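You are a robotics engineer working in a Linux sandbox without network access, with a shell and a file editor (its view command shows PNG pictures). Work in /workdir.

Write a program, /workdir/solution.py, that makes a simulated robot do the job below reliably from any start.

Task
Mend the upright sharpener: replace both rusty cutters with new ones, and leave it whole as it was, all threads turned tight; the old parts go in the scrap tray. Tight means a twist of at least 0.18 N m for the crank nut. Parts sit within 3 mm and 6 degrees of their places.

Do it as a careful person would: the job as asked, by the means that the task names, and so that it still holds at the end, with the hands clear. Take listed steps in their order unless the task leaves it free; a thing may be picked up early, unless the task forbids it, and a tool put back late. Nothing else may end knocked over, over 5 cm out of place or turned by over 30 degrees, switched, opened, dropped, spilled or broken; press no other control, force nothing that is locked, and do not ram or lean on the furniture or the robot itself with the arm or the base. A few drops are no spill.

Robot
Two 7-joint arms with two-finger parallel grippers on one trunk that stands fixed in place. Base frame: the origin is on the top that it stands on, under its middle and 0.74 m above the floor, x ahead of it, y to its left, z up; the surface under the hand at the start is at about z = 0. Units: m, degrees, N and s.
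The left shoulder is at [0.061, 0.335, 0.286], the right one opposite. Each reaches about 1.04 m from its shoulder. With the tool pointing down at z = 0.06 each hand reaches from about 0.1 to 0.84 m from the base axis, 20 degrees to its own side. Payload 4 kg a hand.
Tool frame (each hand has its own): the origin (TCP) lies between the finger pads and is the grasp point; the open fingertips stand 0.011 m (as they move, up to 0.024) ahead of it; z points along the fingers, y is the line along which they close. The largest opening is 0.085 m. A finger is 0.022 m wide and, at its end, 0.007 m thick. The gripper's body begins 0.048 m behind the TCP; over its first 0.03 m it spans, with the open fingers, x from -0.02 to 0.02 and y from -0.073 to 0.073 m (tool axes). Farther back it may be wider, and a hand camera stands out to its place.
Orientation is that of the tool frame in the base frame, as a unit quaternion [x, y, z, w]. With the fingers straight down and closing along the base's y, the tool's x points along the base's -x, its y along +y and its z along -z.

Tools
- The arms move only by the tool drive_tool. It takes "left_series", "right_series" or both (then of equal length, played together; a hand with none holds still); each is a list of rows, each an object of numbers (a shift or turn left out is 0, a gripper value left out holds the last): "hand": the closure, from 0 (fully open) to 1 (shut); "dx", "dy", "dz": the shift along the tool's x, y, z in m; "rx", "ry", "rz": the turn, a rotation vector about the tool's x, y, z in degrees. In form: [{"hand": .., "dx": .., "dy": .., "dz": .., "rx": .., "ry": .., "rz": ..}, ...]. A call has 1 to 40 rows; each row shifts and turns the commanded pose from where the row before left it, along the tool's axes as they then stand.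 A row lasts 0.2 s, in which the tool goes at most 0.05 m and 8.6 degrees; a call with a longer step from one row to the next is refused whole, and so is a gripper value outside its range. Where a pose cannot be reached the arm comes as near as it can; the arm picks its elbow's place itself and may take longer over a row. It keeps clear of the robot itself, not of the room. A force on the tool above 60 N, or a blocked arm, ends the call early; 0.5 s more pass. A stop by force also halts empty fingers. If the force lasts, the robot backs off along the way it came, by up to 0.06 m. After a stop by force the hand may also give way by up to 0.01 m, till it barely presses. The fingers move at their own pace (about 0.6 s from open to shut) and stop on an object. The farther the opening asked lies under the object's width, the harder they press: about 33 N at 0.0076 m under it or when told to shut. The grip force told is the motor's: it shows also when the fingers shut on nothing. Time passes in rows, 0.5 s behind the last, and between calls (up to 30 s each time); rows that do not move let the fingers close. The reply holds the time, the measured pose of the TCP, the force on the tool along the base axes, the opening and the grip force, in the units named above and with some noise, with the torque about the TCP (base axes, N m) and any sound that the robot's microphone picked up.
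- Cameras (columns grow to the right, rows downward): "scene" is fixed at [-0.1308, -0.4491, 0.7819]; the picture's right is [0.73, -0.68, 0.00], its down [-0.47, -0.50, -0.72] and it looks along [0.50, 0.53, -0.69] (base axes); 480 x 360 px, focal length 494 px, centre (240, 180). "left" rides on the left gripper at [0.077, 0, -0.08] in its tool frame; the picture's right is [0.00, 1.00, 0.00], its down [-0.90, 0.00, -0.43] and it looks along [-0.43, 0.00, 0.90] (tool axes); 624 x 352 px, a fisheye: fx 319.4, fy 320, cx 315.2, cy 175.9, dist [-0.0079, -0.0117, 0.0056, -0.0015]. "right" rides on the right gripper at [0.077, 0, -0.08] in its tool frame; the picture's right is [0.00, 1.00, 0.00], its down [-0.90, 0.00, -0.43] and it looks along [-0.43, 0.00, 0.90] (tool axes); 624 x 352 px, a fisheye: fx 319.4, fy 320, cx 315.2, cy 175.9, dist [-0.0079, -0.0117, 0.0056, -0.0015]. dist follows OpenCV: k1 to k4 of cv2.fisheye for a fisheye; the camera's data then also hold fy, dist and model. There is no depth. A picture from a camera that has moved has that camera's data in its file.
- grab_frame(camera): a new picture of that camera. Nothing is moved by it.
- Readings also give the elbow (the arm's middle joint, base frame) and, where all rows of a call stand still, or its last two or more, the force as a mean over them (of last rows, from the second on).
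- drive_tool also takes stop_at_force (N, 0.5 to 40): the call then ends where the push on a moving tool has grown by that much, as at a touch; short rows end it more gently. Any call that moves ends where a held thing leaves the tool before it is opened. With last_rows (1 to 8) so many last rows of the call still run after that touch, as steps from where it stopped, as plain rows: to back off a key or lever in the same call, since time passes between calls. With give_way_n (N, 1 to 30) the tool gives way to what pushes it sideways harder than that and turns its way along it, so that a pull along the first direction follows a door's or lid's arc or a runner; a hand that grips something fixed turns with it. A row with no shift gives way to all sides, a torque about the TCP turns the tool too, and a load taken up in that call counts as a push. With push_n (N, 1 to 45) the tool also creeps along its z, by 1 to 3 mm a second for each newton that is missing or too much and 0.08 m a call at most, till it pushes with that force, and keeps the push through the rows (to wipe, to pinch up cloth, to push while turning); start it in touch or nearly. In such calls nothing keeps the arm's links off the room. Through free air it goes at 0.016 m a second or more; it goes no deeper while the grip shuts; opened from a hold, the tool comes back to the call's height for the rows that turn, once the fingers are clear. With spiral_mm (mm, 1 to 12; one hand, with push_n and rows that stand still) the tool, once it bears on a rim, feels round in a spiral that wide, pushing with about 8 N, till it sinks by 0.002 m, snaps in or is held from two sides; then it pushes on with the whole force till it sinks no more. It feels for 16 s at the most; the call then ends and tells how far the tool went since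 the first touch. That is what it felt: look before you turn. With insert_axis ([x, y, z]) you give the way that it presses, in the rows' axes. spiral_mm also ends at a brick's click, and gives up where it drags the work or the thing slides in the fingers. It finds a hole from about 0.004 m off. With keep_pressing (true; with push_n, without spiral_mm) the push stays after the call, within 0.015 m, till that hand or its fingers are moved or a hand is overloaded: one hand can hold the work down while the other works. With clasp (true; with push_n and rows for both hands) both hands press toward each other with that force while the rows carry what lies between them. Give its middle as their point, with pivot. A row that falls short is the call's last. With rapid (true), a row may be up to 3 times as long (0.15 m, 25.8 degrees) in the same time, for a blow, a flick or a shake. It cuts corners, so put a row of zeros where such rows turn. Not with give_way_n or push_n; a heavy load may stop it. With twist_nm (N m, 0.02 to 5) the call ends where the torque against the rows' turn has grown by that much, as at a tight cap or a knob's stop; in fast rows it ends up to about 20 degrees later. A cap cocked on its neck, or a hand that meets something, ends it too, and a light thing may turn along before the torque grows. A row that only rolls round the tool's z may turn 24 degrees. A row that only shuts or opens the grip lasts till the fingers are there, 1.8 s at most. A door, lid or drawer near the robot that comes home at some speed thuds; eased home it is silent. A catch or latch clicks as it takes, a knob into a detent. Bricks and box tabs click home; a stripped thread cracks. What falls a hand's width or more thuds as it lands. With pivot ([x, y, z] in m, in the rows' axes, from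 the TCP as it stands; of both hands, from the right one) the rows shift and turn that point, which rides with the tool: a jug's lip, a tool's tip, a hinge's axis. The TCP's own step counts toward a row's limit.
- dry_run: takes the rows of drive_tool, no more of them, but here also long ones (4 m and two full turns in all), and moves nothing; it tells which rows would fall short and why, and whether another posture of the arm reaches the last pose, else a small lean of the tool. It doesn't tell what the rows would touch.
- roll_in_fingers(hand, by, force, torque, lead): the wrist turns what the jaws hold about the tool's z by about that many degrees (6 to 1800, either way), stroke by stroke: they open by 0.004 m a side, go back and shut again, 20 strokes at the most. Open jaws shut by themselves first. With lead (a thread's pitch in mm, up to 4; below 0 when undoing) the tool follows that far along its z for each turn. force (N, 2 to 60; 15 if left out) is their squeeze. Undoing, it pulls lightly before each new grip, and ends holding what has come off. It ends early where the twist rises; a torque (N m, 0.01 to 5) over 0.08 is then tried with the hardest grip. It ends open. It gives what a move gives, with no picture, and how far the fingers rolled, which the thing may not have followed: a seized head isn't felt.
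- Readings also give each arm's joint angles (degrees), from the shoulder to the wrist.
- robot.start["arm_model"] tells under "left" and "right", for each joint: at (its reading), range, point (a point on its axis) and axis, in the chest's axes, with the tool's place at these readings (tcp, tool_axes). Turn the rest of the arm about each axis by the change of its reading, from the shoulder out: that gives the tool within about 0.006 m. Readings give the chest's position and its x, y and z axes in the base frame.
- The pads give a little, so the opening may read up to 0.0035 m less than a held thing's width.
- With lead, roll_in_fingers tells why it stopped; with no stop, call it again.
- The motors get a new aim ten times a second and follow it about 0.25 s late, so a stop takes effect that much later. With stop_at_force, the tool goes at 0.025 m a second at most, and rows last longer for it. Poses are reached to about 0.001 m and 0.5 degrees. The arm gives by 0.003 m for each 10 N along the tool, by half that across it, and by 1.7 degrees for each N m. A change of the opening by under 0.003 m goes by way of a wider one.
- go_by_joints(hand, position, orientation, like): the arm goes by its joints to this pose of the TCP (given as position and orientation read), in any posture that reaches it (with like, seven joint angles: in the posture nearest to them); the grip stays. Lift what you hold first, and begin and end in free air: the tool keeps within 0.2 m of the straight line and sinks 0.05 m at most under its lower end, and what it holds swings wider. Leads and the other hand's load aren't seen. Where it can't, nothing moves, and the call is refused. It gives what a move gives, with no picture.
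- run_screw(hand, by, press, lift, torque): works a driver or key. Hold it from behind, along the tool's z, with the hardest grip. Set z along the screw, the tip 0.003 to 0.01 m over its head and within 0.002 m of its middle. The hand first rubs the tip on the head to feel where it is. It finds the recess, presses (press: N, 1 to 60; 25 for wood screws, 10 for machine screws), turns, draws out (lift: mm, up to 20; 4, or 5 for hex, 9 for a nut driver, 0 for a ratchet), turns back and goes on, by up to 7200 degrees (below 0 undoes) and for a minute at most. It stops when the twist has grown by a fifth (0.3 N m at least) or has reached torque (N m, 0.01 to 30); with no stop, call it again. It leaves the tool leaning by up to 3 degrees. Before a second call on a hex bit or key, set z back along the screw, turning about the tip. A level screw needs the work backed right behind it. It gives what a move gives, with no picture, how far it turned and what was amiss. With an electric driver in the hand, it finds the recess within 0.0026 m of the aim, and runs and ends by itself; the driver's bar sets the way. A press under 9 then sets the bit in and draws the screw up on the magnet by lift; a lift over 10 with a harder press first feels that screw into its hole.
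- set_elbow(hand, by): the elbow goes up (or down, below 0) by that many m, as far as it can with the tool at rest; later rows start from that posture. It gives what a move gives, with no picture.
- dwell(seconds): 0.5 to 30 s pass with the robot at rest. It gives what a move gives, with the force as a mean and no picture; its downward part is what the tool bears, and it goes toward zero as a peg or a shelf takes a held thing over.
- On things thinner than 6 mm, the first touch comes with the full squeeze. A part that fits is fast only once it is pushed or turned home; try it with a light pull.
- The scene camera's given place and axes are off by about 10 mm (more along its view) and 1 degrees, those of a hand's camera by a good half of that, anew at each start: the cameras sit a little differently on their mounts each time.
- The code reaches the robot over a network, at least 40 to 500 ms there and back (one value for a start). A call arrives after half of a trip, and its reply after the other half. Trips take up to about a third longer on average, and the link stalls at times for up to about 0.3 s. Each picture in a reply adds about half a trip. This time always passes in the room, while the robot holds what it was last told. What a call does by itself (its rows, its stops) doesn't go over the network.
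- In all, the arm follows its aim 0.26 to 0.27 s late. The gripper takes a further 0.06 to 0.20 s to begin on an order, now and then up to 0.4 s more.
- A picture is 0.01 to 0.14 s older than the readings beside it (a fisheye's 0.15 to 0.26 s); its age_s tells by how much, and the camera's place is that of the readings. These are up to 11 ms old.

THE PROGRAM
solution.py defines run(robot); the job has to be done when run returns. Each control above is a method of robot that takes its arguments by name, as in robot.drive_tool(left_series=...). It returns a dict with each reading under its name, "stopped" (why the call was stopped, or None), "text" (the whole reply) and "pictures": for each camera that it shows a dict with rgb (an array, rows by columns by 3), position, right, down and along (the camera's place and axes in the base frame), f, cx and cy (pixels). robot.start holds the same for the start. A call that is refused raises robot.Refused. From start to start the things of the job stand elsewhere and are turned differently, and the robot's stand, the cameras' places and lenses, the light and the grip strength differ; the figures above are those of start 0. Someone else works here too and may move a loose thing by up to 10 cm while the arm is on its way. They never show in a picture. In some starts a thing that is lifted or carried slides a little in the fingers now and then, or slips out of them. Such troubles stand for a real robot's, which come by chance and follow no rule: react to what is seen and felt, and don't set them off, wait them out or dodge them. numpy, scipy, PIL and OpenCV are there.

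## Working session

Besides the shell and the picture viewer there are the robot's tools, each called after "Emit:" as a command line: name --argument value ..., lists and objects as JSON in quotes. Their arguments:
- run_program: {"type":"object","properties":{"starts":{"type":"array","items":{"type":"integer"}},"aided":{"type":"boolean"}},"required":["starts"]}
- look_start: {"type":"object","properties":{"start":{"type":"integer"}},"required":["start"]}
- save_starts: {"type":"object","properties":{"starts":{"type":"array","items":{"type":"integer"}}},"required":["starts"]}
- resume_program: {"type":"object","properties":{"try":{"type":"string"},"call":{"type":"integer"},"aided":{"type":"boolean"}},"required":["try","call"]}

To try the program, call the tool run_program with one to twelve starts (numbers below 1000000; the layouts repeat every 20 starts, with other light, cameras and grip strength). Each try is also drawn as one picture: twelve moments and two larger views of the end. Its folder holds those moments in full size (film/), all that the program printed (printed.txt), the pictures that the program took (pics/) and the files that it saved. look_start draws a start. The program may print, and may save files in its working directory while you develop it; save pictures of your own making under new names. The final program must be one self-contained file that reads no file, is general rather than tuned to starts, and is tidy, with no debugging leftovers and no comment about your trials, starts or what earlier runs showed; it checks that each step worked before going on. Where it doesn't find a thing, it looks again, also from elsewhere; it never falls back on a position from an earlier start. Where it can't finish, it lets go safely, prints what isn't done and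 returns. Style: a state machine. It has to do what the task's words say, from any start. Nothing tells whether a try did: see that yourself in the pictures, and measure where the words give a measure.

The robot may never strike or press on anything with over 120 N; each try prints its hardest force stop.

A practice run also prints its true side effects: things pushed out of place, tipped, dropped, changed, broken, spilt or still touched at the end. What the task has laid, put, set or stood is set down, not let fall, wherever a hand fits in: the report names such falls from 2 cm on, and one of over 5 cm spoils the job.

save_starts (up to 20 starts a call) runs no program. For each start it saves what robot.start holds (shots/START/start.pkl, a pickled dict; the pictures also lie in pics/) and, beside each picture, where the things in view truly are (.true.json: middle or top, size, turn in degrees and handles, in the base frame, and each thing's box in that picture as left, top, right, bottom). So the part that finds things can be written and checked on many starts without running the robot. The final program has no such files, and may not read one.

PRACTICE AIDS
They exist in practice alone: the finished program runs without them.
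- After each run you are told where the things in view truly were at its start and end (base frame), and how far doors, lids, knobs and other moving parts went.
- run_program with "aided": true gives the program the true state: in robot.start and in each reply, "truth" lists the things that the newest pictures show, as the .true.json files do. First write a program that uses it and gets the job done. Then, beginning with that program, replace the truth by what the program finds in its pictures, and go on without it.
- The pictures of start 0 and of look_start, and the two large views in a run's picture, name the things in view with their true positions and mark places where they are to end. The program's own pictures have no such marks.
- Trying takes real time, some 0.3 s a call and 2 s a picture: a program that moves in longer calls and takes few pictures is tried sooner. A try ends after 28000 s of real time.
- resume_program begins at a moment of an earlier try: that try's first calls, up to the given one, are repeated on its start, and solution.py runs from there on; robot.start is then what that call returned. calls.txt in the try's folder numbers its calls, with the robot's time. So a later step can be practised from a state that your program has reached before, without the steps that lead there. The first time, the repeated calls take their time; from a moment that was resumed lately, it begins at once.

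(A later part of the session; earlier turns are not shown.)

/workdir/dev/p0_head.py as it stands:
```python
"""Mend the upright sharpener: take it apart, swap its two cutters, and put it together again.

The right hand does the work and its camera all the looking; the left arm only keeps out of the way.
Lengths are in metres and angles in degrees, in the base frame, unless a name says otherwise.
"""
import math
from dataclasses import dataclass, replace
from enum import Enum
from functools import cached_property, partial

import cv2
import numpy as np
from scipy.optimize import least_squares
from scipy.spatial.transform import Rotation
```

```bash
cd /workdir/dev && cat p5_hand.py hooks.py
```

```text
# ---------------------------------------------------------------- grips
# A grip is the hand's Pose relative to a thing whose middle is the origin and whose yaw is 0.

SHUT_TIP = 0.024            # how far the shut fingertips stand ahead of the TCP
PAD = 0.015                 # and the middle of what they hold
TRAVEL_HEIGHT = 0.150       # all that is carried stays above this
HOVER = 0.040               # the fingers clear a thing when they are this far over their grip
LEAN = 22.0
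STEEP_GRIP = Pose(np.array([0.016, 0.0, 0.016]), 0.0, 55.0)


def hand_points(opening):
    """Points over the fingers, the gripper's body, the camera and the wrist, in the tool frame."""
    def slab(xs, ys, z):
        return lift(np.add.outer(xs, 1j * np.asarray(ys)).ravel(), z)

    tip, inner = SHUT_TIP - 0.013 * (opening / MAX_OPENING) ** 2, opening / 2
    parts = [slab((-0.011, 0, 0.011), np.outer((1, -1), (inner, inner + thick / 2, min(inner + thick, 0.073))).ravel(), tip - back)
             for back, thick in ((0, 0.008), (0.011, 0.012), (0.022, 0.016), (0.035, 0.025), (0.047, 0.034), (0.058, 0.048))]
    parts += [slab(np.linspace(-0.02, 0.02, 4), np.linspace(-0.073, 0.073, 13), -0.048)]
    parts += [slab(np.linspace(0.045, 0.105, 6), np.linspace(-0.045, 0.045, 8), z) for z in (-0.06, -0.13)]
    parts += [lift(radius * CIRCLE, z) for radius, z in ((0.045, -0.078), (0.05, -0.13), (0.06, -0.17), (0.08, -0.23), (0.08, -0.31))]
    return np.vstack(parts)


def grip_from_above(kind, yaw, pitch, upright=True, along=0.0):
    height = kind.grip if upright else 0.0175
    pad = np.array([along, 0, height - PAD + 0.011 * abs(math.sin(math.radians(pitch))) * (height < 0.02)])
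    return Pose(pad - PAD * tool_axes(yaw, pitch)[:, 2], yaw, pitch)


def grips_for(thing, lean=0.0):
    """The ways to take a loose thing from above, each with a cost: best as it sits in the sharpener."""
    if not thing.upright:
        ways = [(yaw, along, 40 * abs(along) + yaw / 900) for yaw in (0, 180) for along in (0, -0.008, 0.008)]
    elif thing.kind.period:
        ways = [(0, 0, 0), (180, 0, 1.5)]
    else:
        ways = [(yaw, 0, abs(yaw) / 900) for yaw in range(-180, 180, 15)]
    return [(grip_from_above(thing.kind, yaw, pitch, thing.upright, along), cost + 1.5 * abs(pitch - lean) / LEAN)
            for yaw, along, cost in ways for pitch in (0, -LEAN, LEAN)]


def hand_pose(grip, middle, yaw):
    return Pose(middle + turn("z", yaw) @ grip.position, yaw + grip.yaw, grip.pitch)


@dataclass
class Load:
    """What the hand holds, and how."""
    kind: Kind
    grip: Pose
    upright: bool
    width: float

    @property
    def rest_height(self):
        return self.kind.height / 2 if self.upright else self.kind.radius

    def thing_at(self, middle, yaw):
        return Thing(self.kind, middle, turn("z", yaw) @ (LEVEL if self.upright else ON_ITS_SIDE))

    def points(self):
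        return (np.vstack(self.thing_at(np.zeros(3), 0).solids())[::3] - self.grip.position) @ self.grip.axes

    def stood_up(self):
        """The same hold on a lying cutter once the wrist has swung its top end up."""
        grip = Pose(ON_ITS_SIDE.T @ self.grip.position, 0.0, self.grip.pitch - 90)
        return replace(self, grip=grip, upright=True)


# ---------------------------------------------------------------- the working hand

class Hand:
    """The right hand with its camera, and what it knows of the bench."""

    def __init__(self, robot):
        self.robot, self.arm = robot, Arm(robot, "right")
        self.mount = np.zeros(6)
        self.things, self.load = [], None
        self.clutter = np.zeros(PLAN.shape[:2], np.float32)

    # ---- planning

    def room(self, *without):
        heights = np.maximum(self.clutter, heights_of([thing for thing in self.things if thing not in without]))
        for side in (1, -1):
            heights[np.linalg.norm((PLAN - self.arm.shoulder * (1, side, 1))[..., :2], axis=2) < 0.06] = 1.0
        return Room(heights)

    def points(self, opening):
        return np.vstack([hand_points(opening)] + ([self.load.points()] if self.load else []))

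    @staticmethod
    def travel_level(points, axes):
        return TRAVEL_HEIGHT - (points @ axes[2]).min()

    def ease(self, room, points, grip, middles, yaw, ample=0.012):
        """How well the hand can come down to that grip on a thing at each of the middles; -inf if not at all."""
        pose = hand_pose(grip, np.atleast_2d(middles), yaw)
        over = pose.position * (1, 1, 0) + self.travel_level(points, pose.axes) * UP
        strain = np.maximum(self.arm.strain(pose.position, pose.axes), self.arm.strain(over, pose.axes))
        gap = room.clearance(pose.position[:, None] + points @ pose.axes.T)
        return np.where((strain < 1) & (gap > 0.002), 4 * np.minimum(gap / ample, 1) - strain, -np.inf)

    def best_grip(self, thing, grips):
        """The easiest of the (grip, cost) pairs, or None if the hand has no way in."""
        room, points = self.room(thing), hand_points(thing.kind.opening)
        merits = [self.ease(room, points, grip, thing.middle, thing.yaw)[0] - cost for grip, cost in grips]
        return grips[int(np.argmax(merits))][0] if np.isfinite(max(merits)) else None

    def best_site(self, room, spots, yaws, next_grip=None, costs=0.0):
        """Where the load can be set down, and taken again with `next_grip`: (middle, yaw)."""
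        load, merits = self.load, []
        for yaw in yaws:
            merit = self.ease(room, self.points(load.kind.opening), load.grip, spots, yaw, 0.025)
            if next_grip:
                merit += self.ease(room, hand_points(load.kind.opening), next_grip, spots, yaw, 0.025)
            merits.append(merit)
        merits = np.array(merits) - costs
        if not np.isfinite(merits).any():
            raise Trouble(f"there is no room for the {load.kind.name}")
        i, k = np.unravel_index(merits.argmax(), merits.shape)
        return spots[k], yaws[i]

    # ---- moving

    def move(self, *waypoints, **options):
        stopped = self.arm.move(*waypoints, **options)
        self.check_load()
        return stopped

    def go(self, *waypoints, **options):
        stopped = self.move(*waypoints, **options)
        if stopped:
            raise Trouble(f"the hand did not get through ({stopped})")

    def glide(self, pose, force=6.0, **options):
        """Go there slowly, expecting to touch nothing."""
        self.go(self.arm.wound(pose), stop_at_force=force, **options)

    def touch(self, pose, early, late, force=3.0):
        """Come down till something is met, between `early` over the pose and `late` under it; returns how far over."""
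        pose = self.arm.wound(pose)
        if not (self.move(pose.raised(early), stop_at_force=force + 2)
                or self.move(pose.raised(-late), step=0.002, stop_at_force=force)):
            raise Trouble("nothing was met where it should be")
        return self.arm.position[2] - pose.position[2]

    def check_load(self):
        if self.load and self.arm.opening < self.load.width - 0.005:
            name, self.load = self.load.kind.name, None
            raise Trouble(f"the {name} slipped from the fingers")

    def travel(self, goal, opening=None):
        """Go over everything, to the goal or to a place right above it."""
        points, room = self.points(max(self.arm.opening, opening or 0)), self.room()
        start, goal = self.arm.aim, self.arm.wound(goal)
        start, goal = (pose.lifted_to(max(pose.position[2], self.travel_level(points, pose.axes))) for pose in (start, goal))

        def cost(route):
            poses = [pose for first, last in zip(route, route[1:]) for pose in first.toward(last, 0.02, 15)]
            gap = min(room.clearance(pose.position + points @ pose.axes.T) for pose in poses)
            strain = max(self.arm.strain(pose.position, pose.axes) for pose in poses)
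            return max(strain, 0.5) + 0.01 * len(poses) + 5 * route[0].position[2] + 3 * (gap < 0.015)

        corners = ([], [replace(goal, position=start.position)], [replace(start, position=goal.position)])
        route = min(([pose.raised(extra) for pose in (start, *corner, goal)] for extra in (0, 0.06) for corner in corners), key=cost)
        if route[0].position[2] > self.arm.aim.position[2] + 0.002:
            self.go(route[0])
        self.go(*route[1:], goal, opening=opening)

    # ---- looking

    def look(self):
        self.arm.drive([{}])
        self.check_load()
        shot = self.robot.grab_frame(camera=self.arm.side)["pictures"][self.arm.side]
        return Picture(shot, self.arm.opening, self.mount)

    def refit(self, thing, pictures, reach, swing=12):
        """Correct a known thing's pose by the pictures."""
        seen = thing.fitted(pictures, reach, swing)
        if seen.score < CONVINCING:
            raise Trouble(f"the {thing.kind.name} is not seen where it was")
        shift = flat_distance(seen.middle, thing.middle)
        thing.middle, thing.axes = seen.middle, seen.axes
        return shift

    def close_in(self, thing, grip):
        """Bring the open fingers just over a loose thing, looking on the way. Returns the pictures."""
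        self.travel(hand_pose(grip, thing.middle, thing.yaw), thing.kind.opening)
        pictures = [self.look()]
        self.refit(thing, pictures, 0.012)
        for _ in range(3):
            self.glide(hand_pose(grip, thing.middle, thing.yaw).raised(HOVER))
            pictures.append(self.look())
            if self.refit(thing, pictures[-1:], 0.006, 6) < 0.003:
                return pictures
        raise Trouble(f"the {thing.kind.name} does not keep still")

    # ---- taking and putting

    def squeeze(self, kind):
        width = self.arm.set_opening(0)
        if not -0.005 < width - 2 * kind.radius < 0.003:
            self.arm.set_opening(kind.opening)
            raise Trouble(f"the fingers did not close on the {kind.name}")
        return width

    def grasp(self, thing, grip):
        """From above, come down round the thing and close on it."""
        pose = self.arm.wound(hand_pose(grip, thing.middle, thing.yaw))
        if flat_distance(pose.position, self.arm.aim.position) > 0.001:
            self.glide(pose.lifted_to(self.arm.aim.position[2]))
        self.glide(pose, force=4.0)
        self.hold(thing, self.squeeze(thing.kind))

    def hold(self, thing, width):
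        """Note how the thing sits in the fingers, which have drawn it to their middle."""
        aim, across = self.arm.aim, self.arm.aim.axes[:, 1]
        offset = self.arm.position - thing.middle
        offset = turn("z", -thing.yaw) @ (offset - (offset @ across) * across)
        yaw = aim.yaw - thing.yaw
        self.load = Load(thing.kind, Pose(offset, yaw if thing.upright else 180 * round(yaw / 180), aim.pitch), thing.upright, width)
        self.things.remove(thing)

    def lift_off(self, height):
        self.glide(self.arm.aim.raised(height), force=15.0)

    def pick(self, thing, grips):
        grip = self.best_grip(thing, grips)
        if grip is None:
            raise Trouble(f"the hand has no way to the {thing.kind.name}")
        self.close_in(thing, grip)
        self.grasp(thing, grip)
        self.lift_off(0.02)

    def release(self, middle, yaw):
        """Ease off, open and rise clear. Returns the thing that was held."""
        if self.arm.force[2] > 3:
            self.move(self.arm.aim.raised(GIVE[2] * (self.arm.force[2] - 1)), step=0.002)
        thing, self.load = self.load.thing_at(middle, yaw), None
        self.things.append(thing)
        self.arm.set_opening(thing.kind.opening)
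        self.glide(self.arm.aim.raised(HOVER))
        return thing

    def set_down(self, middle, yaw):
        pose = hand_pose(self.load.grip, middle, yaw)
        self.travel(pose)
        if self.touch(pose, 0.008, 0.012) > 0.015:
            raise Trouble(f"something is in the way of the {self.load.kind.name}")
        return self.release(middle, yaw)

    def park(self, near, facing, next_grip):
        """Set the load down on the bare table, with space around it, and check that it stands there."""
        room, load = self.room(), self.load
        spots = PLAN[::4, ::4][WORK_AREA[::4, ::4]] + load.rest_height * UP
        space = room.clearance(spots[:, None] * (1, 1, 0)) - load.kind.radius
        spots, space = spots[space > 0.015], space[space > 0.015]
        yaws = facing + np.arange(-180, 180, 20)
        costs = (np.abs(yaws - facing)[:, None] / 180 + 3 * np.linalg.norm((spots - near)[:, :2], axis=1)
                 + 40 * np.maximum(0.06 - space, 0))
        thing = self.set_down(*self.best_site(room, spots, yaws, next_grip, costs))
        if load.grip.pitch > -30:
            self.refit(thing, [self.look()], 0.008)
# ==== DEV HOOKS
import pickle, time, traceback
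_log=open('log.txt','w')
_calls=open('calls.pkl','wb')
def _w(*a): print(*a,file=_log,flush=True)
np.set_printoptions(precision=4,suppress=True,linewidth=250)
_NAMES=('crank nut','crank','bell housing','new cutter','rusty cutter','scrap tray','cutter board')
class _Spy:
    def __init__(s,r): s.r=r; s.start=r.start; s.Refused=r.Refused; s.n=0; s.np=0; s.last=r.start; s.truth=None
    def __getattr__(s,name):
        f=getattr(s.r,name)
        def g(**k):
            l=f(**k); s.n+=1
            if name=='grab_frame':
                s.np+=1; pic=dict(l['pictures']['right']); pic.update(width=s.last['right_grip_width'],truth=l.get('truth'))
                if DEV.get('save'): pickle.dump(pic,open('v_%03d.pkl'%s.np,'wb'))
                s.truth=l.get('truth'); _w('  #%d picture %d'%(s.n,s.np)); return l
            pickle.dump((s.n,name,k,{a:b for a,b in l.items() if a!='pictures'}),_calls); _calls.flush()
            s.last=l; rows=k.get('right_series',[])
            ax=Rotation.from_quat(l['right_orientation']).as_matrix()
            extra=' | '.join(x for x in l['text'].split('\n') if not x.startswith(('left_','right_','chest','clock','stopped','truth')) and 'joints allow' not in x)
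            _w('  #%d [%.0f]'%(s.n,l['clock']),'' if name=='drive_tool' else name,'%dr'%len(rows),{a:b for a,b in k.items() if a not in ('right_series','left_series','like','position','orientation')} or '',l['right_position'],'y%.1f p%.1f'%(bearing(ax[:,1])-90,math.degrees(math.asin(ax[2,0]))),'F',l['right_contact_force'],'Tz',l['right_wrist_torque'][2],'w',l['right_grip_width'],'J',[round(j) for j in l['right_joint angles']],(l['stopped'] or '')[:110],extra[:200])
            return l
        return g
def _trace(cls,*names):
    for name in names:
        def wrap_(f,name=name):
            def g(self,*a,**k):
                _w('>',name,*[x.kind.name+' '+str(x.middle)+' y%.0f'%x.yaw+('' if x.upright else ' L') for x in a if isinstance(x,Thing)])
                try: r=f(self,*a,**k)
                except Trouble as e: _w('! TROUBLE in',name,e); raise
                if isinstance(r,(float,bool,np.bool_)): _w('<',name,round(float(r),4))
                if name=='take_stock': _w('  stock',*['\n     %s %s y%.0f %s %.2f'%(t.kind.name,t.middle,t.yaw,'' if t.upright else 'L',t.score) for t in self.hand.things])
                if name=='hold': _w('  load',self.load.grip,self.load.width)
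                if name in ('take_stock','release','hold','find_sharpener'):
                    R=_S['repair']; pickle.dump(dict(things=[(t.kind.name,t.middle,t.axes) for t in R.hand.things],mount=R.hand.mount,clutter=R.hand.clutter.astype(np.float16) if name=='take_stock' else None),open('k_%03d.pkl'%_S['spy'].np,'wb')) if name=='take_stock' else 0
                return r
            return g
        setattr(cls,name,wrap_(getattr(cls,name)))
_trace(Repair,*[n for n,v in vars(Repair).items() if callable(v) and n not in ('__init__','run','seats','is_mounted','is_scrapped','known','mounted','free_seats','loose','hand_way','wind_back')])
_trace(Hand,'close_in','grasp','hold','release','set_down','touch','pick')
_refit=Hand.refit
def _r(self,thing,pictures,reach,swing=12):
    seen=thing.fitted(pictures,reach,swing); T=[t for t in (_S['spy'].truth or []) if t['name']==thing.kind.name and 'centre' in t]
    t=min(T,key=lambda t:flat_distance(t['centre'],seen.middle),default=None)
    _w('  fit',thing.kind.name,'%.2f'%seen.score,seen.middle,'y%.1f'%seen.yaw,'shift',np.round((seen.middle-thing.middle)[:2]*1000,1),*(('err',np.round((seen.middle-t['centre'])[:2]*1000,1),t['yaw'],t['tilt']) if t else ()))
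    return _refit(self,thing,pictures,reach,swing)
Hand.refit=_r
_slant=slant
def slant(*a):
    v=_slant(*a); _w('  slant',a[2],round(v,2)); return v
_S={}
def run(robot):
    spy=_Spy(robot); R=Repair(spy); _S.update(spy=spy,repair=R); t0=time.time()
    try: R.run()
    except Exception: _w(traceback.format_exc()); print(traceback.format_exc()[-600:])
    print('clock %.0f real %.0f calls %d troubles %d'%(spy.last['clock'],time.time()-t0,spy.n,R.troubles))
```

```bash
cd /workdir/dev && cat p6_job.py
```

```text
# ---------------------------------------------------------------- the job

LEFT_REST = (Pose(np.array([0.40, 0.58, 0.35]), 125), [-35, 20, 0, 85, 0, 75, 90])
RIGHT_REST = (Pose(np.array([0.44, -0.32, 0.35]), -85), [5, 15, 0, 95, 0, 70, 90])
SURVEY = [Pose(np.array(row[:3]), *row[3:]) for row in (
    (0.42, -0.38, 0.28, -50, 0), (0.42, -0.30, 0.28, -170, 0), (0.38, -0.08, 0.26, -180, 0), (0.36, 0.16, 0.26, -180, 0),
    (0.27, 0.19, 0.26, -140, 0), (0.28, 0.12, 0.25, 0, 15), (0.32, -0.07, 0.25, -10, 15), (0.34, -0.28, 0.24, -60, 20))]
CAMERA_IN_TOOL = np.array([0.077, 0.0, -0.08])
INVENTORY = {TRAY: 1, BOARD: 1, BELL: 1, CRANK: 1, NUT: 1, RUSTY_CUTTER: 2, NEW_CUTTER: 2}

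THREAD_PITCH = 0.00175
THREAD_LENGTH = 0.011       # how far the nut rises before it is off
STROKE = 270.0
SNUG, TIGHT = 0.12, 0.26    # N m; the task asks for 0.18
MAX_TROUBLES = 5


class State(Enum):
    FIND_SHARPENER = "finding the sharpener"
    REMOVE_NUT = "taking off the crank nut"
    REMOVE_CRANK = "taking off the crank"
    REMOVE_BELL = "taking off the bell housing"
    SCRAP_CUTTERS = "putting the rusty cutters in the scrap tray"
    FIT_CUTTERS = "fitting the new cutters"
    FIT_BELL = "fitting the bell housing"
    FIT_CRANK = "fitting the crank"
    FIT_NUT = "fitting and tightening the crank nut"
    INSPECT = "the last check"
    RECOVER = "looking again"
    GIVE_UP = "giving up"
    DONE = "done"


class Repair:
    """The state machine. Each state works from what is known of the bench, so it can be run again."""

    def __init__(self, robot):
        self.hand, self.left = Hand(robot), Arm(robot, "left")
        self.arm = self.hand.arm
        self.stand = self.crank_yaw = None
        self.interrupted, self.troubles = None, 0

    def run(self):
        handlers = {
            State.FIND_SHARPENER: self.find_sharpener, State.REMOVE_NUT: self.remove_nut,
            State.REMOVE_CRANK: self.remove_crank, State.REMOVE_BELL: self.remove_bell,
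            State.SCRAP_CUTTERS: self.scrap_cutters, State.FIT_CUTTERS: self.fit_cutters,
            State.FIT_BELL: self.fit_bell, State.FIT_CRANK: self.fit_crank, State.FIT_NUT: self.fit_nut,
            State.INSPECT: self.inspect, State.RECOVER: self.recover, State.GIVE_UP: self.give_up}
        state = State.FIND_SHARPENER
        while state is not State.DONE:
            try:
                state = handlers[state]()
            except (Trouble, self.hand.robot.Refused) as trouble:
                print(f"Trouble while {state.value}: {trouble}")
                self.troubles += 1
                self.interrupted = self.interrupted if state is State.RECOVER else state
                state = State.RECOVER if self.troubles <= MAX_TROUBLES else State.GIVE_UP

    # ---- what is where

    def seats(self, kind):
        """Things of this kind as they sit in the sharpener."""
        offsets = (PIN_OFFSET, -PIN_OFFSET) if kind in (NEW_CUTTER, RUSTY_CUTTER) else (0,)
        axes = turn("z", self.crank_yaw) if kind is CRANK else self.stand.axes
        return [Thing(kind, self.stand.place(np.array([offset, 0, kind.seat])), axes) for offset in offsets]

    def is_mounted(self, thing):
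        return flat_distance(thing.middle, self.stand.middle) < 0.025 and thing.middle[2] > 0.04

    def is_scrapped(self, thing):
        return any((np.abs((thing.middle - tray.middle) @ tray.axes)[:2] < (0.07, 0.05)).all() for tray in self.known(TRAY))

    def known(self, kind):
        return [thing for thing in self.hand.things if thing.kind is kind]

    def mounted(self, kind):
        return [thing for thing in self.known(kind) if self.is_mounted(thing)]

    def free_seats(self, kind):
        taken = [thing.middle for thing in self.hand.things]
        return [seat for seat in self.seats(kind) if all(np.linalg.norm(seat.middle - middle) > 0.008 for middle in taken)]

    def loose(self, kind):
        things = [thing for thing in self.known(kind) if not self.is_mounted(thing)]
        if not things:
            raise Trouble(f"no {kind.name} was found")
        return max(things, key=lambda thing: thing.upright + thing.score)

    # ---- looking round

    def survey(self):
        """Pictures of the whole bench, from other places each time."""
        shift, pictures = 0.03 * min(self.troubles, 1) * heading(137.5 * self.troubles), []
        for pose in SURVEY:
            self.hand.travel(replace(pose, position=pose.position + shift), opening=0)
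            pictures.append(self.hand.look())
        return pictures

    def views_of(self, point):
        """Close pictures from four sides and from above."""
        poses = [Pose(at_height(point, 0.175), bearing(point - self.arm.shoulder) - turned) for turned in (70, 150, 230, 310)]
        poses.append(Pose(at_height(point, 0.27) - tool_axes(-130, 15) @ CAMERA_IN_TOOL, -130, 15))
        pictures = []
        for pose in poses:
            self.hand.travel(pose, opening=NUT.opening)
            pictures.append(self.hand.look())
        return pictures

    def take_stock(self, pictures):
        """Find all that is not known to be in the sharpener, and what else is in the way."""
        things = self.hand.things
        things[:] = [self.stand] + [thing for thing in things if self.is_mounted(thing)]
        for kind, count in INVENTORY.items():
            if len(self.known(kind)) < count:
                things += search(kind, count - len(self.known(kind)), pictures, things)
        self.hand.clutter = clutter(pictures, things)
        for kind in INVENTORY:
            for seat in self.free_seats(kind) if kind.seat and len(self.known(kind)) < INVENTORY[kind] else ():
                if seat.fitted(best_views(pictures, seat.middle + kind.height / 2 * UP, things), 0.002).score > CONVINCING:
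                    things.append(seat)

    def feel_top(self):
        """The height of the nut's top. Near home the spindle's tip is felt instead; that counts as home."""
        pose = Pose(at_height(self.stand.middle, NUT_HOME + SHUT_TIP), self.stand.yaw)
        self.hand.travel(pose.raised(0.022), opening=0)
        top = NUT_HOME + self.hand.touch(pose, 0.018, 0.005)
        self.hand.go(pose.raised(0.022))
        return top if top > SPINDLE_TIP + 0.0007 else NUT_HOME

    def confirm(self, thing):
        """See that a part is where it was just left."""
        seen = thing.fitted([self.hand.look()], 0.002, 8)
        _w('  confirm', thing.kind.name, round(seen.score, 2), np.round((seen.middle - thing.middle)[:2] * 1000, 1), round(seen.yaw, 1))

    # ---- moving parts

    def park(self):
        load = self.hand.load
        next_grip = grip_from_above(load.kind, 0, 0) if load.upright else STEEP_GRIP
        self.hand.park(self.stand.middle, self.crank_yaw, next_grip)

    def unmount(self, thing, grip):
        """Draw a part up off its pin or the spindle."""
        self.hand.travel(hand_pose(grip, thing.middle, thing.yaw), thing.kind.opening)
        self.hand.grasp(thing, grip)
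        self.hand.lift_off(SPINDLE_TIP + 0.003 - (thing.middle[2] - thing.kind.height / 2))

    def stand_up(self, cutter):
        """Take a step toward having a lying cutter stand with its gear up."""
        grip = self.hand.best_grip(cutter, grips_for(cutter))
        if grip is None:
            raise Trouble("the hand has no way to the lying cutter")
        pictures = self.hand.close_in(cutter, grip)
        flutes = slant(cutter, pictures[1:], -1) - slant(cutter, pictures[1:], 1)
        if abs(flutes) < 0.1:
            raise Trouble("the ends of the lying cutter cannot be told apart")
        if flutes < 0:
            cutter.axes, grip = turn("z", 180) @ cutter.axes, hand_pose(grip, np.zeros(3), 180)
        steep = self.hand.ease(self.hand.room(cutter), hand_points(NEW_CUTTER.opening), STEEP_GRIP, cutter.middle, cutter.yaw)[0] > 3
        if steep:
            grip = STEEP_GRIP
            self.hand.travel(hand_pose(grip, cutter.middle, cutter.yaw))
        self.hand.grasp(cutter, grip)
        self.hand.lift_off(0.02)
        if steep:
            self.hand.load = self.hand.load.stood_up()
        self.park()

    def mounting_yaw(self, seat):
        """The load's yaw in the seat that the hand can give it, or None."""
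        load = self.hand.load
        if load.kind is NEW_CUTTER:
            yaws = seat.yaw - load.grip.yaw + np.array([0, 180])
        else:
            yaws = seat.yaw + np.arange(0, 1 if load.kind.period else 360, 30)
        for yaw in yaws if abs(load.grip.pitch) < 3 else ():
            pose = hand_pose(load.grip, seat.middle, yaw)
            if self.arm.strain(pose.position, pose.axes) < 0.8:
                return yaw
        return None

    def fetch(self, seat):
        """Take a loose part in a grip that lets it into its seat. Returns its yaw there."""
        for _ in range(5):
            thing = self.loose(seat.kind)
            if not thing.upright:
                self.stand_up(thing)
                continue
            self.hand.pick(thing, grips_for(thing))
            yaw = self.mounting_yaw(seat)
            if yaw is not None:
                return yaw
            self.park()
        raise Trouble(f"no good grip on the {seat.kind.name} was found")

    def mount(self, seat, entry, slack):
        """Lower a loose part into its seat. It first meets its pin `entry` higher."""
        yaw = self.fetch(seat)
        pose = hand_pose(self.hand.load.grip, seat.middle, yaw)
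        self.hand.travel(pose)
        self.hand.glide(pose.raised(entry + 0.012))
        if self.hand.touch(pose, 0.005, 0.012) > slack:
            self.arm.drive([{}, {}], push_n=8, spiral_mm=5)
            self.arm.adopt_reading()
            self.hand.check_load()
            if self.arm.position[2] - pose.position[2] > slack + 0.004:
                raise Trouble(f"the {seat.kind.name} does not go down into its seat")
        self.confirm(self.hand.release(seat.middle, yaw))

    def scrap(self):
        """Stand the load in the tray, after a look at where the tray is now."""
        tray, load = self.loose(TRAY), self.hand.load
        for looked in (False, True):
            inside = lift(np.add.outer(np.linspace(-0.044, 0.044, 12), 1j * np.linspace(-0.024, 0.024, 7)).ravel(), 0)
            spots = tray.place(inside) * (1, 1, 0) + (TRAY_FLOOR + load.rest_height) * UP
            site = self.hand.best_site(self.hand.room(tray), spots, np.arange(-180, 180, 15))
            if not looked:
                self.hand.travel(hand_pose(load.grip, *site))
                self.hand.refit(tray, [self.hand.look()], 0.015)
        self.confirm(self.hand.set_down(*site))

    # ---- the nut

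    def round_the_nut(self, top, end):
        """Open fingers round the nut, the wrist wound to one end (+1 or -1) of its stroke."""
        yaw = bearing(self.stand.middle - self.arm.shoulder) - 180 + end * STROKE / 2
        pose = Pose(at_height(self.stand.middle, top - NUT.height / 2 + NUT.grip), yaw)
        self.hand.travel(pose, NUT.opening)
        self.hand.glide(pose)
        return pose

    def wind_back(self, pose):
        self.arm.set_opening(NUT.opening)
        if self.arm.roll(pose.yaw - self.arm.aim.yaw):
            raise Trouble("the open fingers met something beside the nut")
        if np.linalg.norm(self.arm.aim.position - pose.position) > 0.0007:
            self.hand.glide(pose)

    def nut_is_fast(self):
        """Try the nut with a light pull."""
        pose, rest = self.arm.aim, self.arm.force[2]
        self.arm.move(pose.raised(0.003 + GIVE[2] * max(rest, 0)), step=0.002)
        fast = self.arm.force[2] < -3.5
        if fast:
            self.arm.move(pose.raised(GIVE[2] * max(rest, 0)), step=0.002)
        return fast

    def unscrew(self, nut):
        top, rise = self.feel_top(), THREAD_PITCH * STROKE / 360
        pose = self.round_the_nut(top, -1)
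        while top < NUT_HOME + THREAD_LENGTH + 3 * rise:
            width = self.hand.squeeze(NUT)
            if self.arm.roll(STROKE, rise):
                raise Trouble("the nut does not turn")
            top, pose = top + rise, pose.raised(rise)
            if top > NUT_HOME + THREAD_LENGTH - rise and not self.nut_is_fast():
                nut.middle, nut.axes = self.arm.position - NUT.grip * UP, turn("z", self.arm.aim.yaw)
                self.hand.hold(nut, width)
                return self.hand.lift_off(0.012)
            self.wind_back(pose)
        raise Trouble("the nut does not come off")

    def start_thread(self, pose):
        """Press and turn till the nut has caught. Returns how far it has been turned."""
        for strokes in range(1, 4):
            self.hand.squeeze(NUT)
            cocked = self.arm.roll(-STROKE, push_n=4, twist_nm=SNUG)
            self.arm.adopt_reading()
            fast = not cocked and self.nut_is_fast()
            if cocked:
                self.arm.roll(pose.yaw - self.arm.aim.yaw)
            elif not fast:
                self.hand.touch(self.arm.aim, 0.0, 0.008)
            self.wind_back(pose)
            if fast:
                return STROKE
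        raise Trouble("the nut does not catch the thread")

    def run_down(self, pose, top):
        """Screw the nut down till it is snug, slowly over the last part."""
        lowest = NUT.seat + NUT.grip - 0.001
        while top > NUT_HOME - 0.004:
            near = top < NUT_HOME + 0.0025
            stroke = 200.0 if near else STROKE
            drop = THREAD_PITCH * stroke / 360
            self.hand.squeeze(NUT)
            snug = self.arm.roll(-stroke, -drop, swing=5.0 if near else 20.0, twist_nm=SNUG)
            top -= drop
            pose = pose.lifted_to(max(top - NUT.height / 2 + NUT.grip, lowest))
            self.wind_back(pose)
            if snug and near:
                return
        raise Trouble("the nut does not get snug")

    def tighten(self):
        """Turn till the twist is there, and once more to see that the nut stays put."""
        for _ in range(4):
            self.hand.squeeze(NUT)
            start = self.arm.aim.yaw
            reached = self.arm.roll(-40.0, swing=1.0, twist_nm=TIGHT)
            turned = start - self.arm.aim.yaw
            self.arm.set_opening(NUT.opening)
            if reached and turned < 3:
                return
        raise Trouble("the nut does not get tight")

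    # ---- the states

    def find_sharpener(self):
        for arm, (pose, posture) in ((self.left, LEFT_REST), (self.arm, RIGHT_REST)):
            if arm.aim.position[2] < pose.position[2]:
                arm.move(arm.aim.lifted_to(pose.position[2]))
            arm.go_by_joints(pose, posture)
        pictures = self.survey()
        self.hand.clutter = np.zeros_like(self.hand.clutter)
        guess = next(sharpener_guesses(pictures), None)
        if guess is None:
            raise Trouble("the sharpener is not seen")
        close = self.views_of(guess.middle)
        stand = calibrate(pictures + close, self.hand.mount, guess)
        if stand is None:
            raise Trouble("the sharpener's screws and nut are not made out")
        stand.axes = turn("z", wrap(stand.yaw + 90, 180) - 90)
        crank = max((Thing(CRANK, stand.middle + CRANK.seat * UP, turn("z", yaw)).fitted(close, 0.001, 12)
                     for yaw in range(-180, 180, 30)), key=lambda thing: thing.score)
        self.stand, self.crank_yaw = stand, crank.yaw
        self.hand.things[:] = [seat for kind in (RUSTY_CUTTER, BELL, CRANK, NUT) for seat in self.seats(kind)]
        self.take_stock(pictures + close)
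        if len(self.known(NEW_CUTTER)) < 2 or not self.known(TRAY):
            raise Trouble("the new cutters and the tray are not all seen")
        return State.REMOVE_NUT

    def remove_nut(self):
        for nut in self.mounted(NUT):
            self.unscrew(nut)
            self.park()
        return State.REMOVE_CRANK

    def remove_crank(self):
        for crank in self.mounted(CRANK):
            self.unmount(crank, grip_from_above(CRANK, 0, 0))
            self.park()
        return State.REMOVE_BELL

    def remove_bell(self):
        for bell in self.mounted(BELL):
            self.unmount(bell, grip_from_above(BELL, 0, 0))
            self.park()
        return State.SCRAP_CUTTERS

    def scrap_cutters(self):
        for cutter in self.known(RUSTY_CUTTER):
            if self.is_mounted(cutter):
                self.unmount(cutter, grip_from_above(RUSTY_CUTTER, bearing(self.stand.middle - cutter.middle) - cutter.yaw, -LEAN))
            elif not self.is_scrapped(cutter):
                self.hand.pick(cutter, grips_for(cutter, -LEAN))
            else:
                continue
            self.scrap()
        if len(self.known(RUSTY_CUTTER)) < 2:
            raise Trouble("a rusty cutter is missing")
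        return State.FIT_CUTTERS

    def fit_cutters(self):
        for seat in self.free_seats(NEW_CUTTER):
            self.mount(seat, 0.030, 0.004)
        return State.FIT_BELL

    def fit_bell(self):
        for seat in self.free_seats(BELL):
            self.mount(seat, 0.097, 0.004)
        return State.FIT_CRANK

    def fit_crank(self):
        for seat in self.free_seats(CRANK):
            self.mount(seat, 0.030, 0.004)
        return State.FIT_NUT

    def fit_nut(self):
        for seat in self.free_seats(NUT):
            self.mount(replace(seat, middle=seat.middle + THREAD_LENGTH * UP), 0.005, 0.002)
            self.mounted(NUT)[0].middle = seat.middle
        top = self.feel_top()
        pose = self.round_the_nut(top, 1)
        if top > NUT_HOME + THREAD_LENGTH - 0.002:
            top -= THREAD_PITCH * self.start_thread(pose) / 360
        self.run_down(pose, top)
        self.tighten()
        return State.INSPECT

    def inspect(self):
        top = self.feel_top()
        if top > NUT_HOME:
            raise Trouble("the nut stands too high")
        self.views_of(self.stand.middle)
        self.hand.travel(self.arm.aim.lifted_to(0.3))
        print("The sharpener is mended.")
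        return State.DONE

    def let_go(self):
        """Empty the hand without dropping anything, and raise it."""
        if self.hand.load:
            self.hand.glide(self.arm.aim.lifted_to(max(self.arm.aim.position[2], 0.21)), force=20.0)
            self.park()
        self.arm.set_opening(max(self.arm.opening, 0.03))
        self.hand.glide(self.arm.aim.lifted_to(max(self.arm.aim.position[2], 0.18)), force=20.0)

    def recover(self):
        self.let_go()
        if self.stand is None:
            return State.FIND_SHARPENER
        self.take_stock(self.survey() + self.views_of(self.stand.middle))
        return State.REMOVE_NUT if self.interrupted is State.FIND_SHARPENER else self.interrupted

    def give_up(self):
        try:
            self.let_go()
        except (Trouble, self.hand.robot.Refused) as trouble:
            print(f"The hand is not clear: {trouble}")
        steps = list(State)
        print("Not done:", "; ".join(state.value for state in steps[steps.index(self.interrupted):steps.index(State.RECOVER)]))
        return State.DONE


def run(robot):
    Repair(robot).run()
```

```bash
cd /workdir/dev && cat lib.py; ls /workdir/runs | tail -20; grep -h confirm ../runs/019*/log.txt | grep -v '^>' | sort -k2,3 -k4n | awk '{printf "%s | ", $0} END{print ""}' | sed 's/  confirm //g' | fold -w 220
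```

```text
import glob,os,sys,pickle,time
exec(''.join(open('/workdir/dev/'+f).read()+'\n' for f in ['p0_head.py','p1_arm.py','p2_picture.py','p3_shapes.py','p4_bench.py','p5_hand.py','p6_job.py'] if os.path.exists('/workdir/dev/'+f)))
np.set_printoptions(precision=4,suppress=True,linewidth=200)
SETS=sorted(glob.glob('/workdir/runs/014_start*')+glob.glob('/workdir/runs/015_start*'),key=lambda d:int(d.split('start')[1]))
def load(f,mount=None):
    v=pickle.load(open(f,'rb')); p=Picture(v,v['width'],np.zeros(6) if mount is None else mount); p.name=os.path.basename(f)[2:-4]; return p
def loadset(d,pat,mount): return [load(f,mount) for f in sorted(glob.glob(f'{d}/v_{pat}.pkl'))]
def truths(d,name):
    return list({tuple(t['centre']):t for t in pickle.load(open(d+'/truth.pkl','rb')) if t['name']==name and 'centre' in t}.values())
PAL=np.array([[0,0,90],[120,160,120],[255,255,255],[0,0,0],[255,0,0],[150,80,20],[255,255,0],[255,0,255]],np.uint8)
def sheet(ims,cols,sc=1.0):
    ims=[cv2.resize(np.ascontiguousarray(i.astype(np.uint8)[:,:,::-1]),None,fx=sc,fy=sc,interpolation=cv2.INTER_AREA if sc<1 else cv2.INTER_CUBIC) for i in ims]
    H=max(i.shape[0] for i in ims);W=max(i.shape[1] for i in ims)
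    ims=[cv2.copyMakeBorder(i,0,H-i.shape[0]+2,0,W-i.shape[1]+2,0) for i in ims]
    while len(ims)%cols: ims.append(np.zeros_like(ims[0]))
    cv2.imwrite('/tmp/m.png',np.vstack([np.hstack(ims[i:i+cols]) for i in range(0,len(ims),cols)]))
def overlay(p,shape,origin,axes,sc=3,half=None):
    pts,_=outline(shape,axes.T@(p.position-origin),500); px=p.project(origin+pts@axes.T)
    c=px.mean(); half=half or int(max(np.abs(px-c).max()+12,30))
    M=np.array([[sc,0,-sc*(c.real-half)],[0,sc,-sc*(c.imag-half)]])
    im=cv2.warpAffine(np.clip(255*(p.rgb/255)**0.75,0,255).astype(np.uint8),M,(int(2*half*sc),)*2,flags=cv2.INTER_CUBIC)
    for q in px[::2]:
        u=M@[q.real,q.imag,1]; cv2.circle(im,(int(round(u[0])),int(round(u[1]))),0,(0,255,255),-1)
    return im
016_start12
016_start8
017_start0
017_start1
017_start12
018_start0
018_start1
018_start12
019_start10
019_start14
019_start15
019_start16
019_start17
019_start2
019_start3
019_start5
019_start6
019_start7
019_start8
019_start9
bell housing 0.36 [-0.1  0.6] -90.0 | bell housing 0.38 [0.4 0.5] -90.1 | bell housing 0.39 [0.1 0.4] -90.1 | bell housing 0.41 [0.4 0.8] -90.0 | bell housing 0.43 [ 0.5 -0.2] -90.1 | bell housing 0.43 [0.2 0.4] -90.1 | 
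bell housing 0.44 [0.5 0.7] -90.0 | bell housing 0.45 [ 0.3 -0.1] -90.1 | bell housing 0.45 [0.6 0.9] -90.0 | bell housing 0.46 [-0.1  0.5] -90.1 | bell housing 0.46 [0.3 0.3] -90.0 | bell housing 0.48 [0.5 0. ] -90.2 | 
crank 0.23 [ 0.5 -1.5] -89.3 | crank 0.24 [1.5 2.5] -89.7 | crank 0.27 [1.8 1.9] -89.2 | crank 0.31 [ 0.6 -1.2] -89.7 | crank 0.33 [ 0.7 -1.8] -87.5 | crank 0.34 [ 0.6 -1.5] -86.8 | crank 0.35 [ 1.  -1.5] -89.2 | crank 0
.38 [ 0.5 -1.6] -89.0 | crank 0.4 [-0.1 -1.5] -91.7 | crank 0.45 [ 0.2 -1.8] -88.2 | crank nut 0.45 [ 0.2 -0.4] -90.0 | crank nut 0.54 [ 0.6 -0.6] -90.1 | crank nut 0.55 [ 0.6 -0.3] -90.0 | crank nut 0.61 [ 0.7 -0.6] -90
.0 | crank nut 0.64 [ 0.7 -0.6] -90.1 | crank nut 0.68 [ 0.3 -0.3] -90.1 | crank nut 0.71 [ 0.7 -0.6] -90.1 | crank nut 0.72 [ 0.3 -0.8] -90.0 | crank nut 0.74 [ 0.3 -0.4] -90.0 | crank nut 0.74 [ 0.3 -0.4] -90.1 | new c
utter 0.1 [-0.1  2.3] -60.0 | new cutter 0.11 [ 1.5 -4.5] 165.0 | new cutter 0.11 [-0.1 -4.5] -0.1 | new cutter 0.13 [0.  1.2] -90.1 | new cutter 0.14 [-0.1  1.5] 134.9 | new cutter 0.16 [ 0.5 -1.4] -60.0 | new cutter 0.
16 [-0.3  2. ] -75.2 | new cutter 0.17 [0.6 1.9] -90.0 | new cutter 0.19 [-0.5 -4.5] -60.1 | new cutter 0.2 [ 0.1 -4.5] -75.1 | new cutter 0.2 [ 0.3 -4. ] -30.1 | new cutter 0.22 [-0.4 -1.9] -15.0 | new cutter 0.35 [ 0.5
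 -0.5] -75.1 | new cutter 0.35 [ 0.6 -1.4] -15.0 | new cutter 0.45 [ 0.9 -1.1] -90.1 | new cutter 0.47 [ 0.5 -1.1] -45.0 | new cutter 0.48 [ 0.  -0.5] -90.0 | new cutter 0.49 [ 0.5 -0.8] -45.1 | new cutter 0.5 [ 0.5 -0.4
] -90.0 | new cutter 0.52 [ 1.  -0.4] -75.0 | new cutter 0.54 [ 0.5 -1.4] -75.1 | new cutter 0.54 [ 0.8 -0.8] -75.1 | new cutter 0.56 [ 0.5 -0.9] -60.2 | new cutter 0.61 [ 0.4 -0.9] -90.1 | rusty cutter 0.76 [0.  0.1] -1
80.0 | rusty cutter 0.78 [-0.5  1.3] -180.0 | rusty cutter 0.79 [ 0.4 -0.5] -180.0 | rusty cutter 0.8 [ 0.3 -0.2] -180.0 | rusty cutter 0.8 [0.6 0.8] -45.0 | rusty cutter 0.81 [ 0.  -0.2] 45.0 | rusty cutter 0.81 [-2.5 -
0.5] -150.0 | rusty cutter 0.82 [-1.6  1. ] -180.0 | rusty cutter 0.82 [0.4 0.3] -90.0 | rusty cutter 0.84 [-0.3  1.5] -180.0 | rusty cutter 0.84 [-0.5 -0.9] -45.0 | rusty cutter 0.85 [-0.2 -0.2] -120.0 | rusty cutter 0.
85 [-1.7  0. ] -180.0 | rusty cutter 0.86 [ 0.6 -0.8] -180.0 | rusty cutter 0.86 [-0.2  1.6] -15.0 | rusty cutter 0.86 [-0.3  0.7] 0.0 | rusty cutter 0.86 [-0.9  0.3] -30.0 | rusty cutter 0.86 [-2.3  0. ] -150.0 | rusty 
cutter 0.86 [1.3 0. ] 0.0 | rusty cutter 0.87 [-0.5 -0.1] 15.0 | rusty cutter 0.87 [-1.4  0.5] -45.0 | rusty cutter 0.88 [0.5 0. ] -165.0 | rusty cutter 0.89 [-0.3 -0.7] -15.0 | rusty cutter 0.89 [-1.1  0.6] -45.0 | 
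```

```bash
cd /workdir/dev && grep -n -i -E "thud|crack|click|sound|heard" ../runs/01[89]*/log.txt | cut -c1-60,200-420 | head -20; for s in 2 10 5 15; do echo == $s; cat ../runs/019_start$s/printed.txt; done
```

```text
== 2
Trouble while fitting and tightening the crank nut: the nut does not catch the thread
The sharpener is mended.
clock 954 real 1399 calls 417 troubles 1
== 10
Trouble while fitting and tightening the crank nut: the nut does not catch the thread
The sharpener is mended.
clock 782 real 1265 calls 379 troubles 1
== 5
Trouble while fitting the crank: the crank is not seen where it was
Trouble while fitting the crank: the hand has no way to the crank
Trouble while fitting the crank: the hand has no way to the crank
Trouble while fitting the crank: the hand has no way to the crank
Trouble while fitting the crank: the hand has no way to the crank
Trouble while fitting the crank: the hand has no way to the crank
Not done: fitting the crank; fitting and tightening the crank nut; the last check
clock 760 real 1262 calls 427 troubles 6
== 15
Trouble while fitting the crank: the crank slipped from the fingers
Trouble while fitting the crank: no crank was found
Trouble while fitting the crank: no crank was found
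Trouble while fitting the crank: no crank was found
Trouble while fitting the crank: no crank was found
Trouble while fitting the crank: no crank was found
Not done: fitting the crank; fitting and tightening the crank nut; the last check
clock 795 real 1219 calls 431 troubles 6
```

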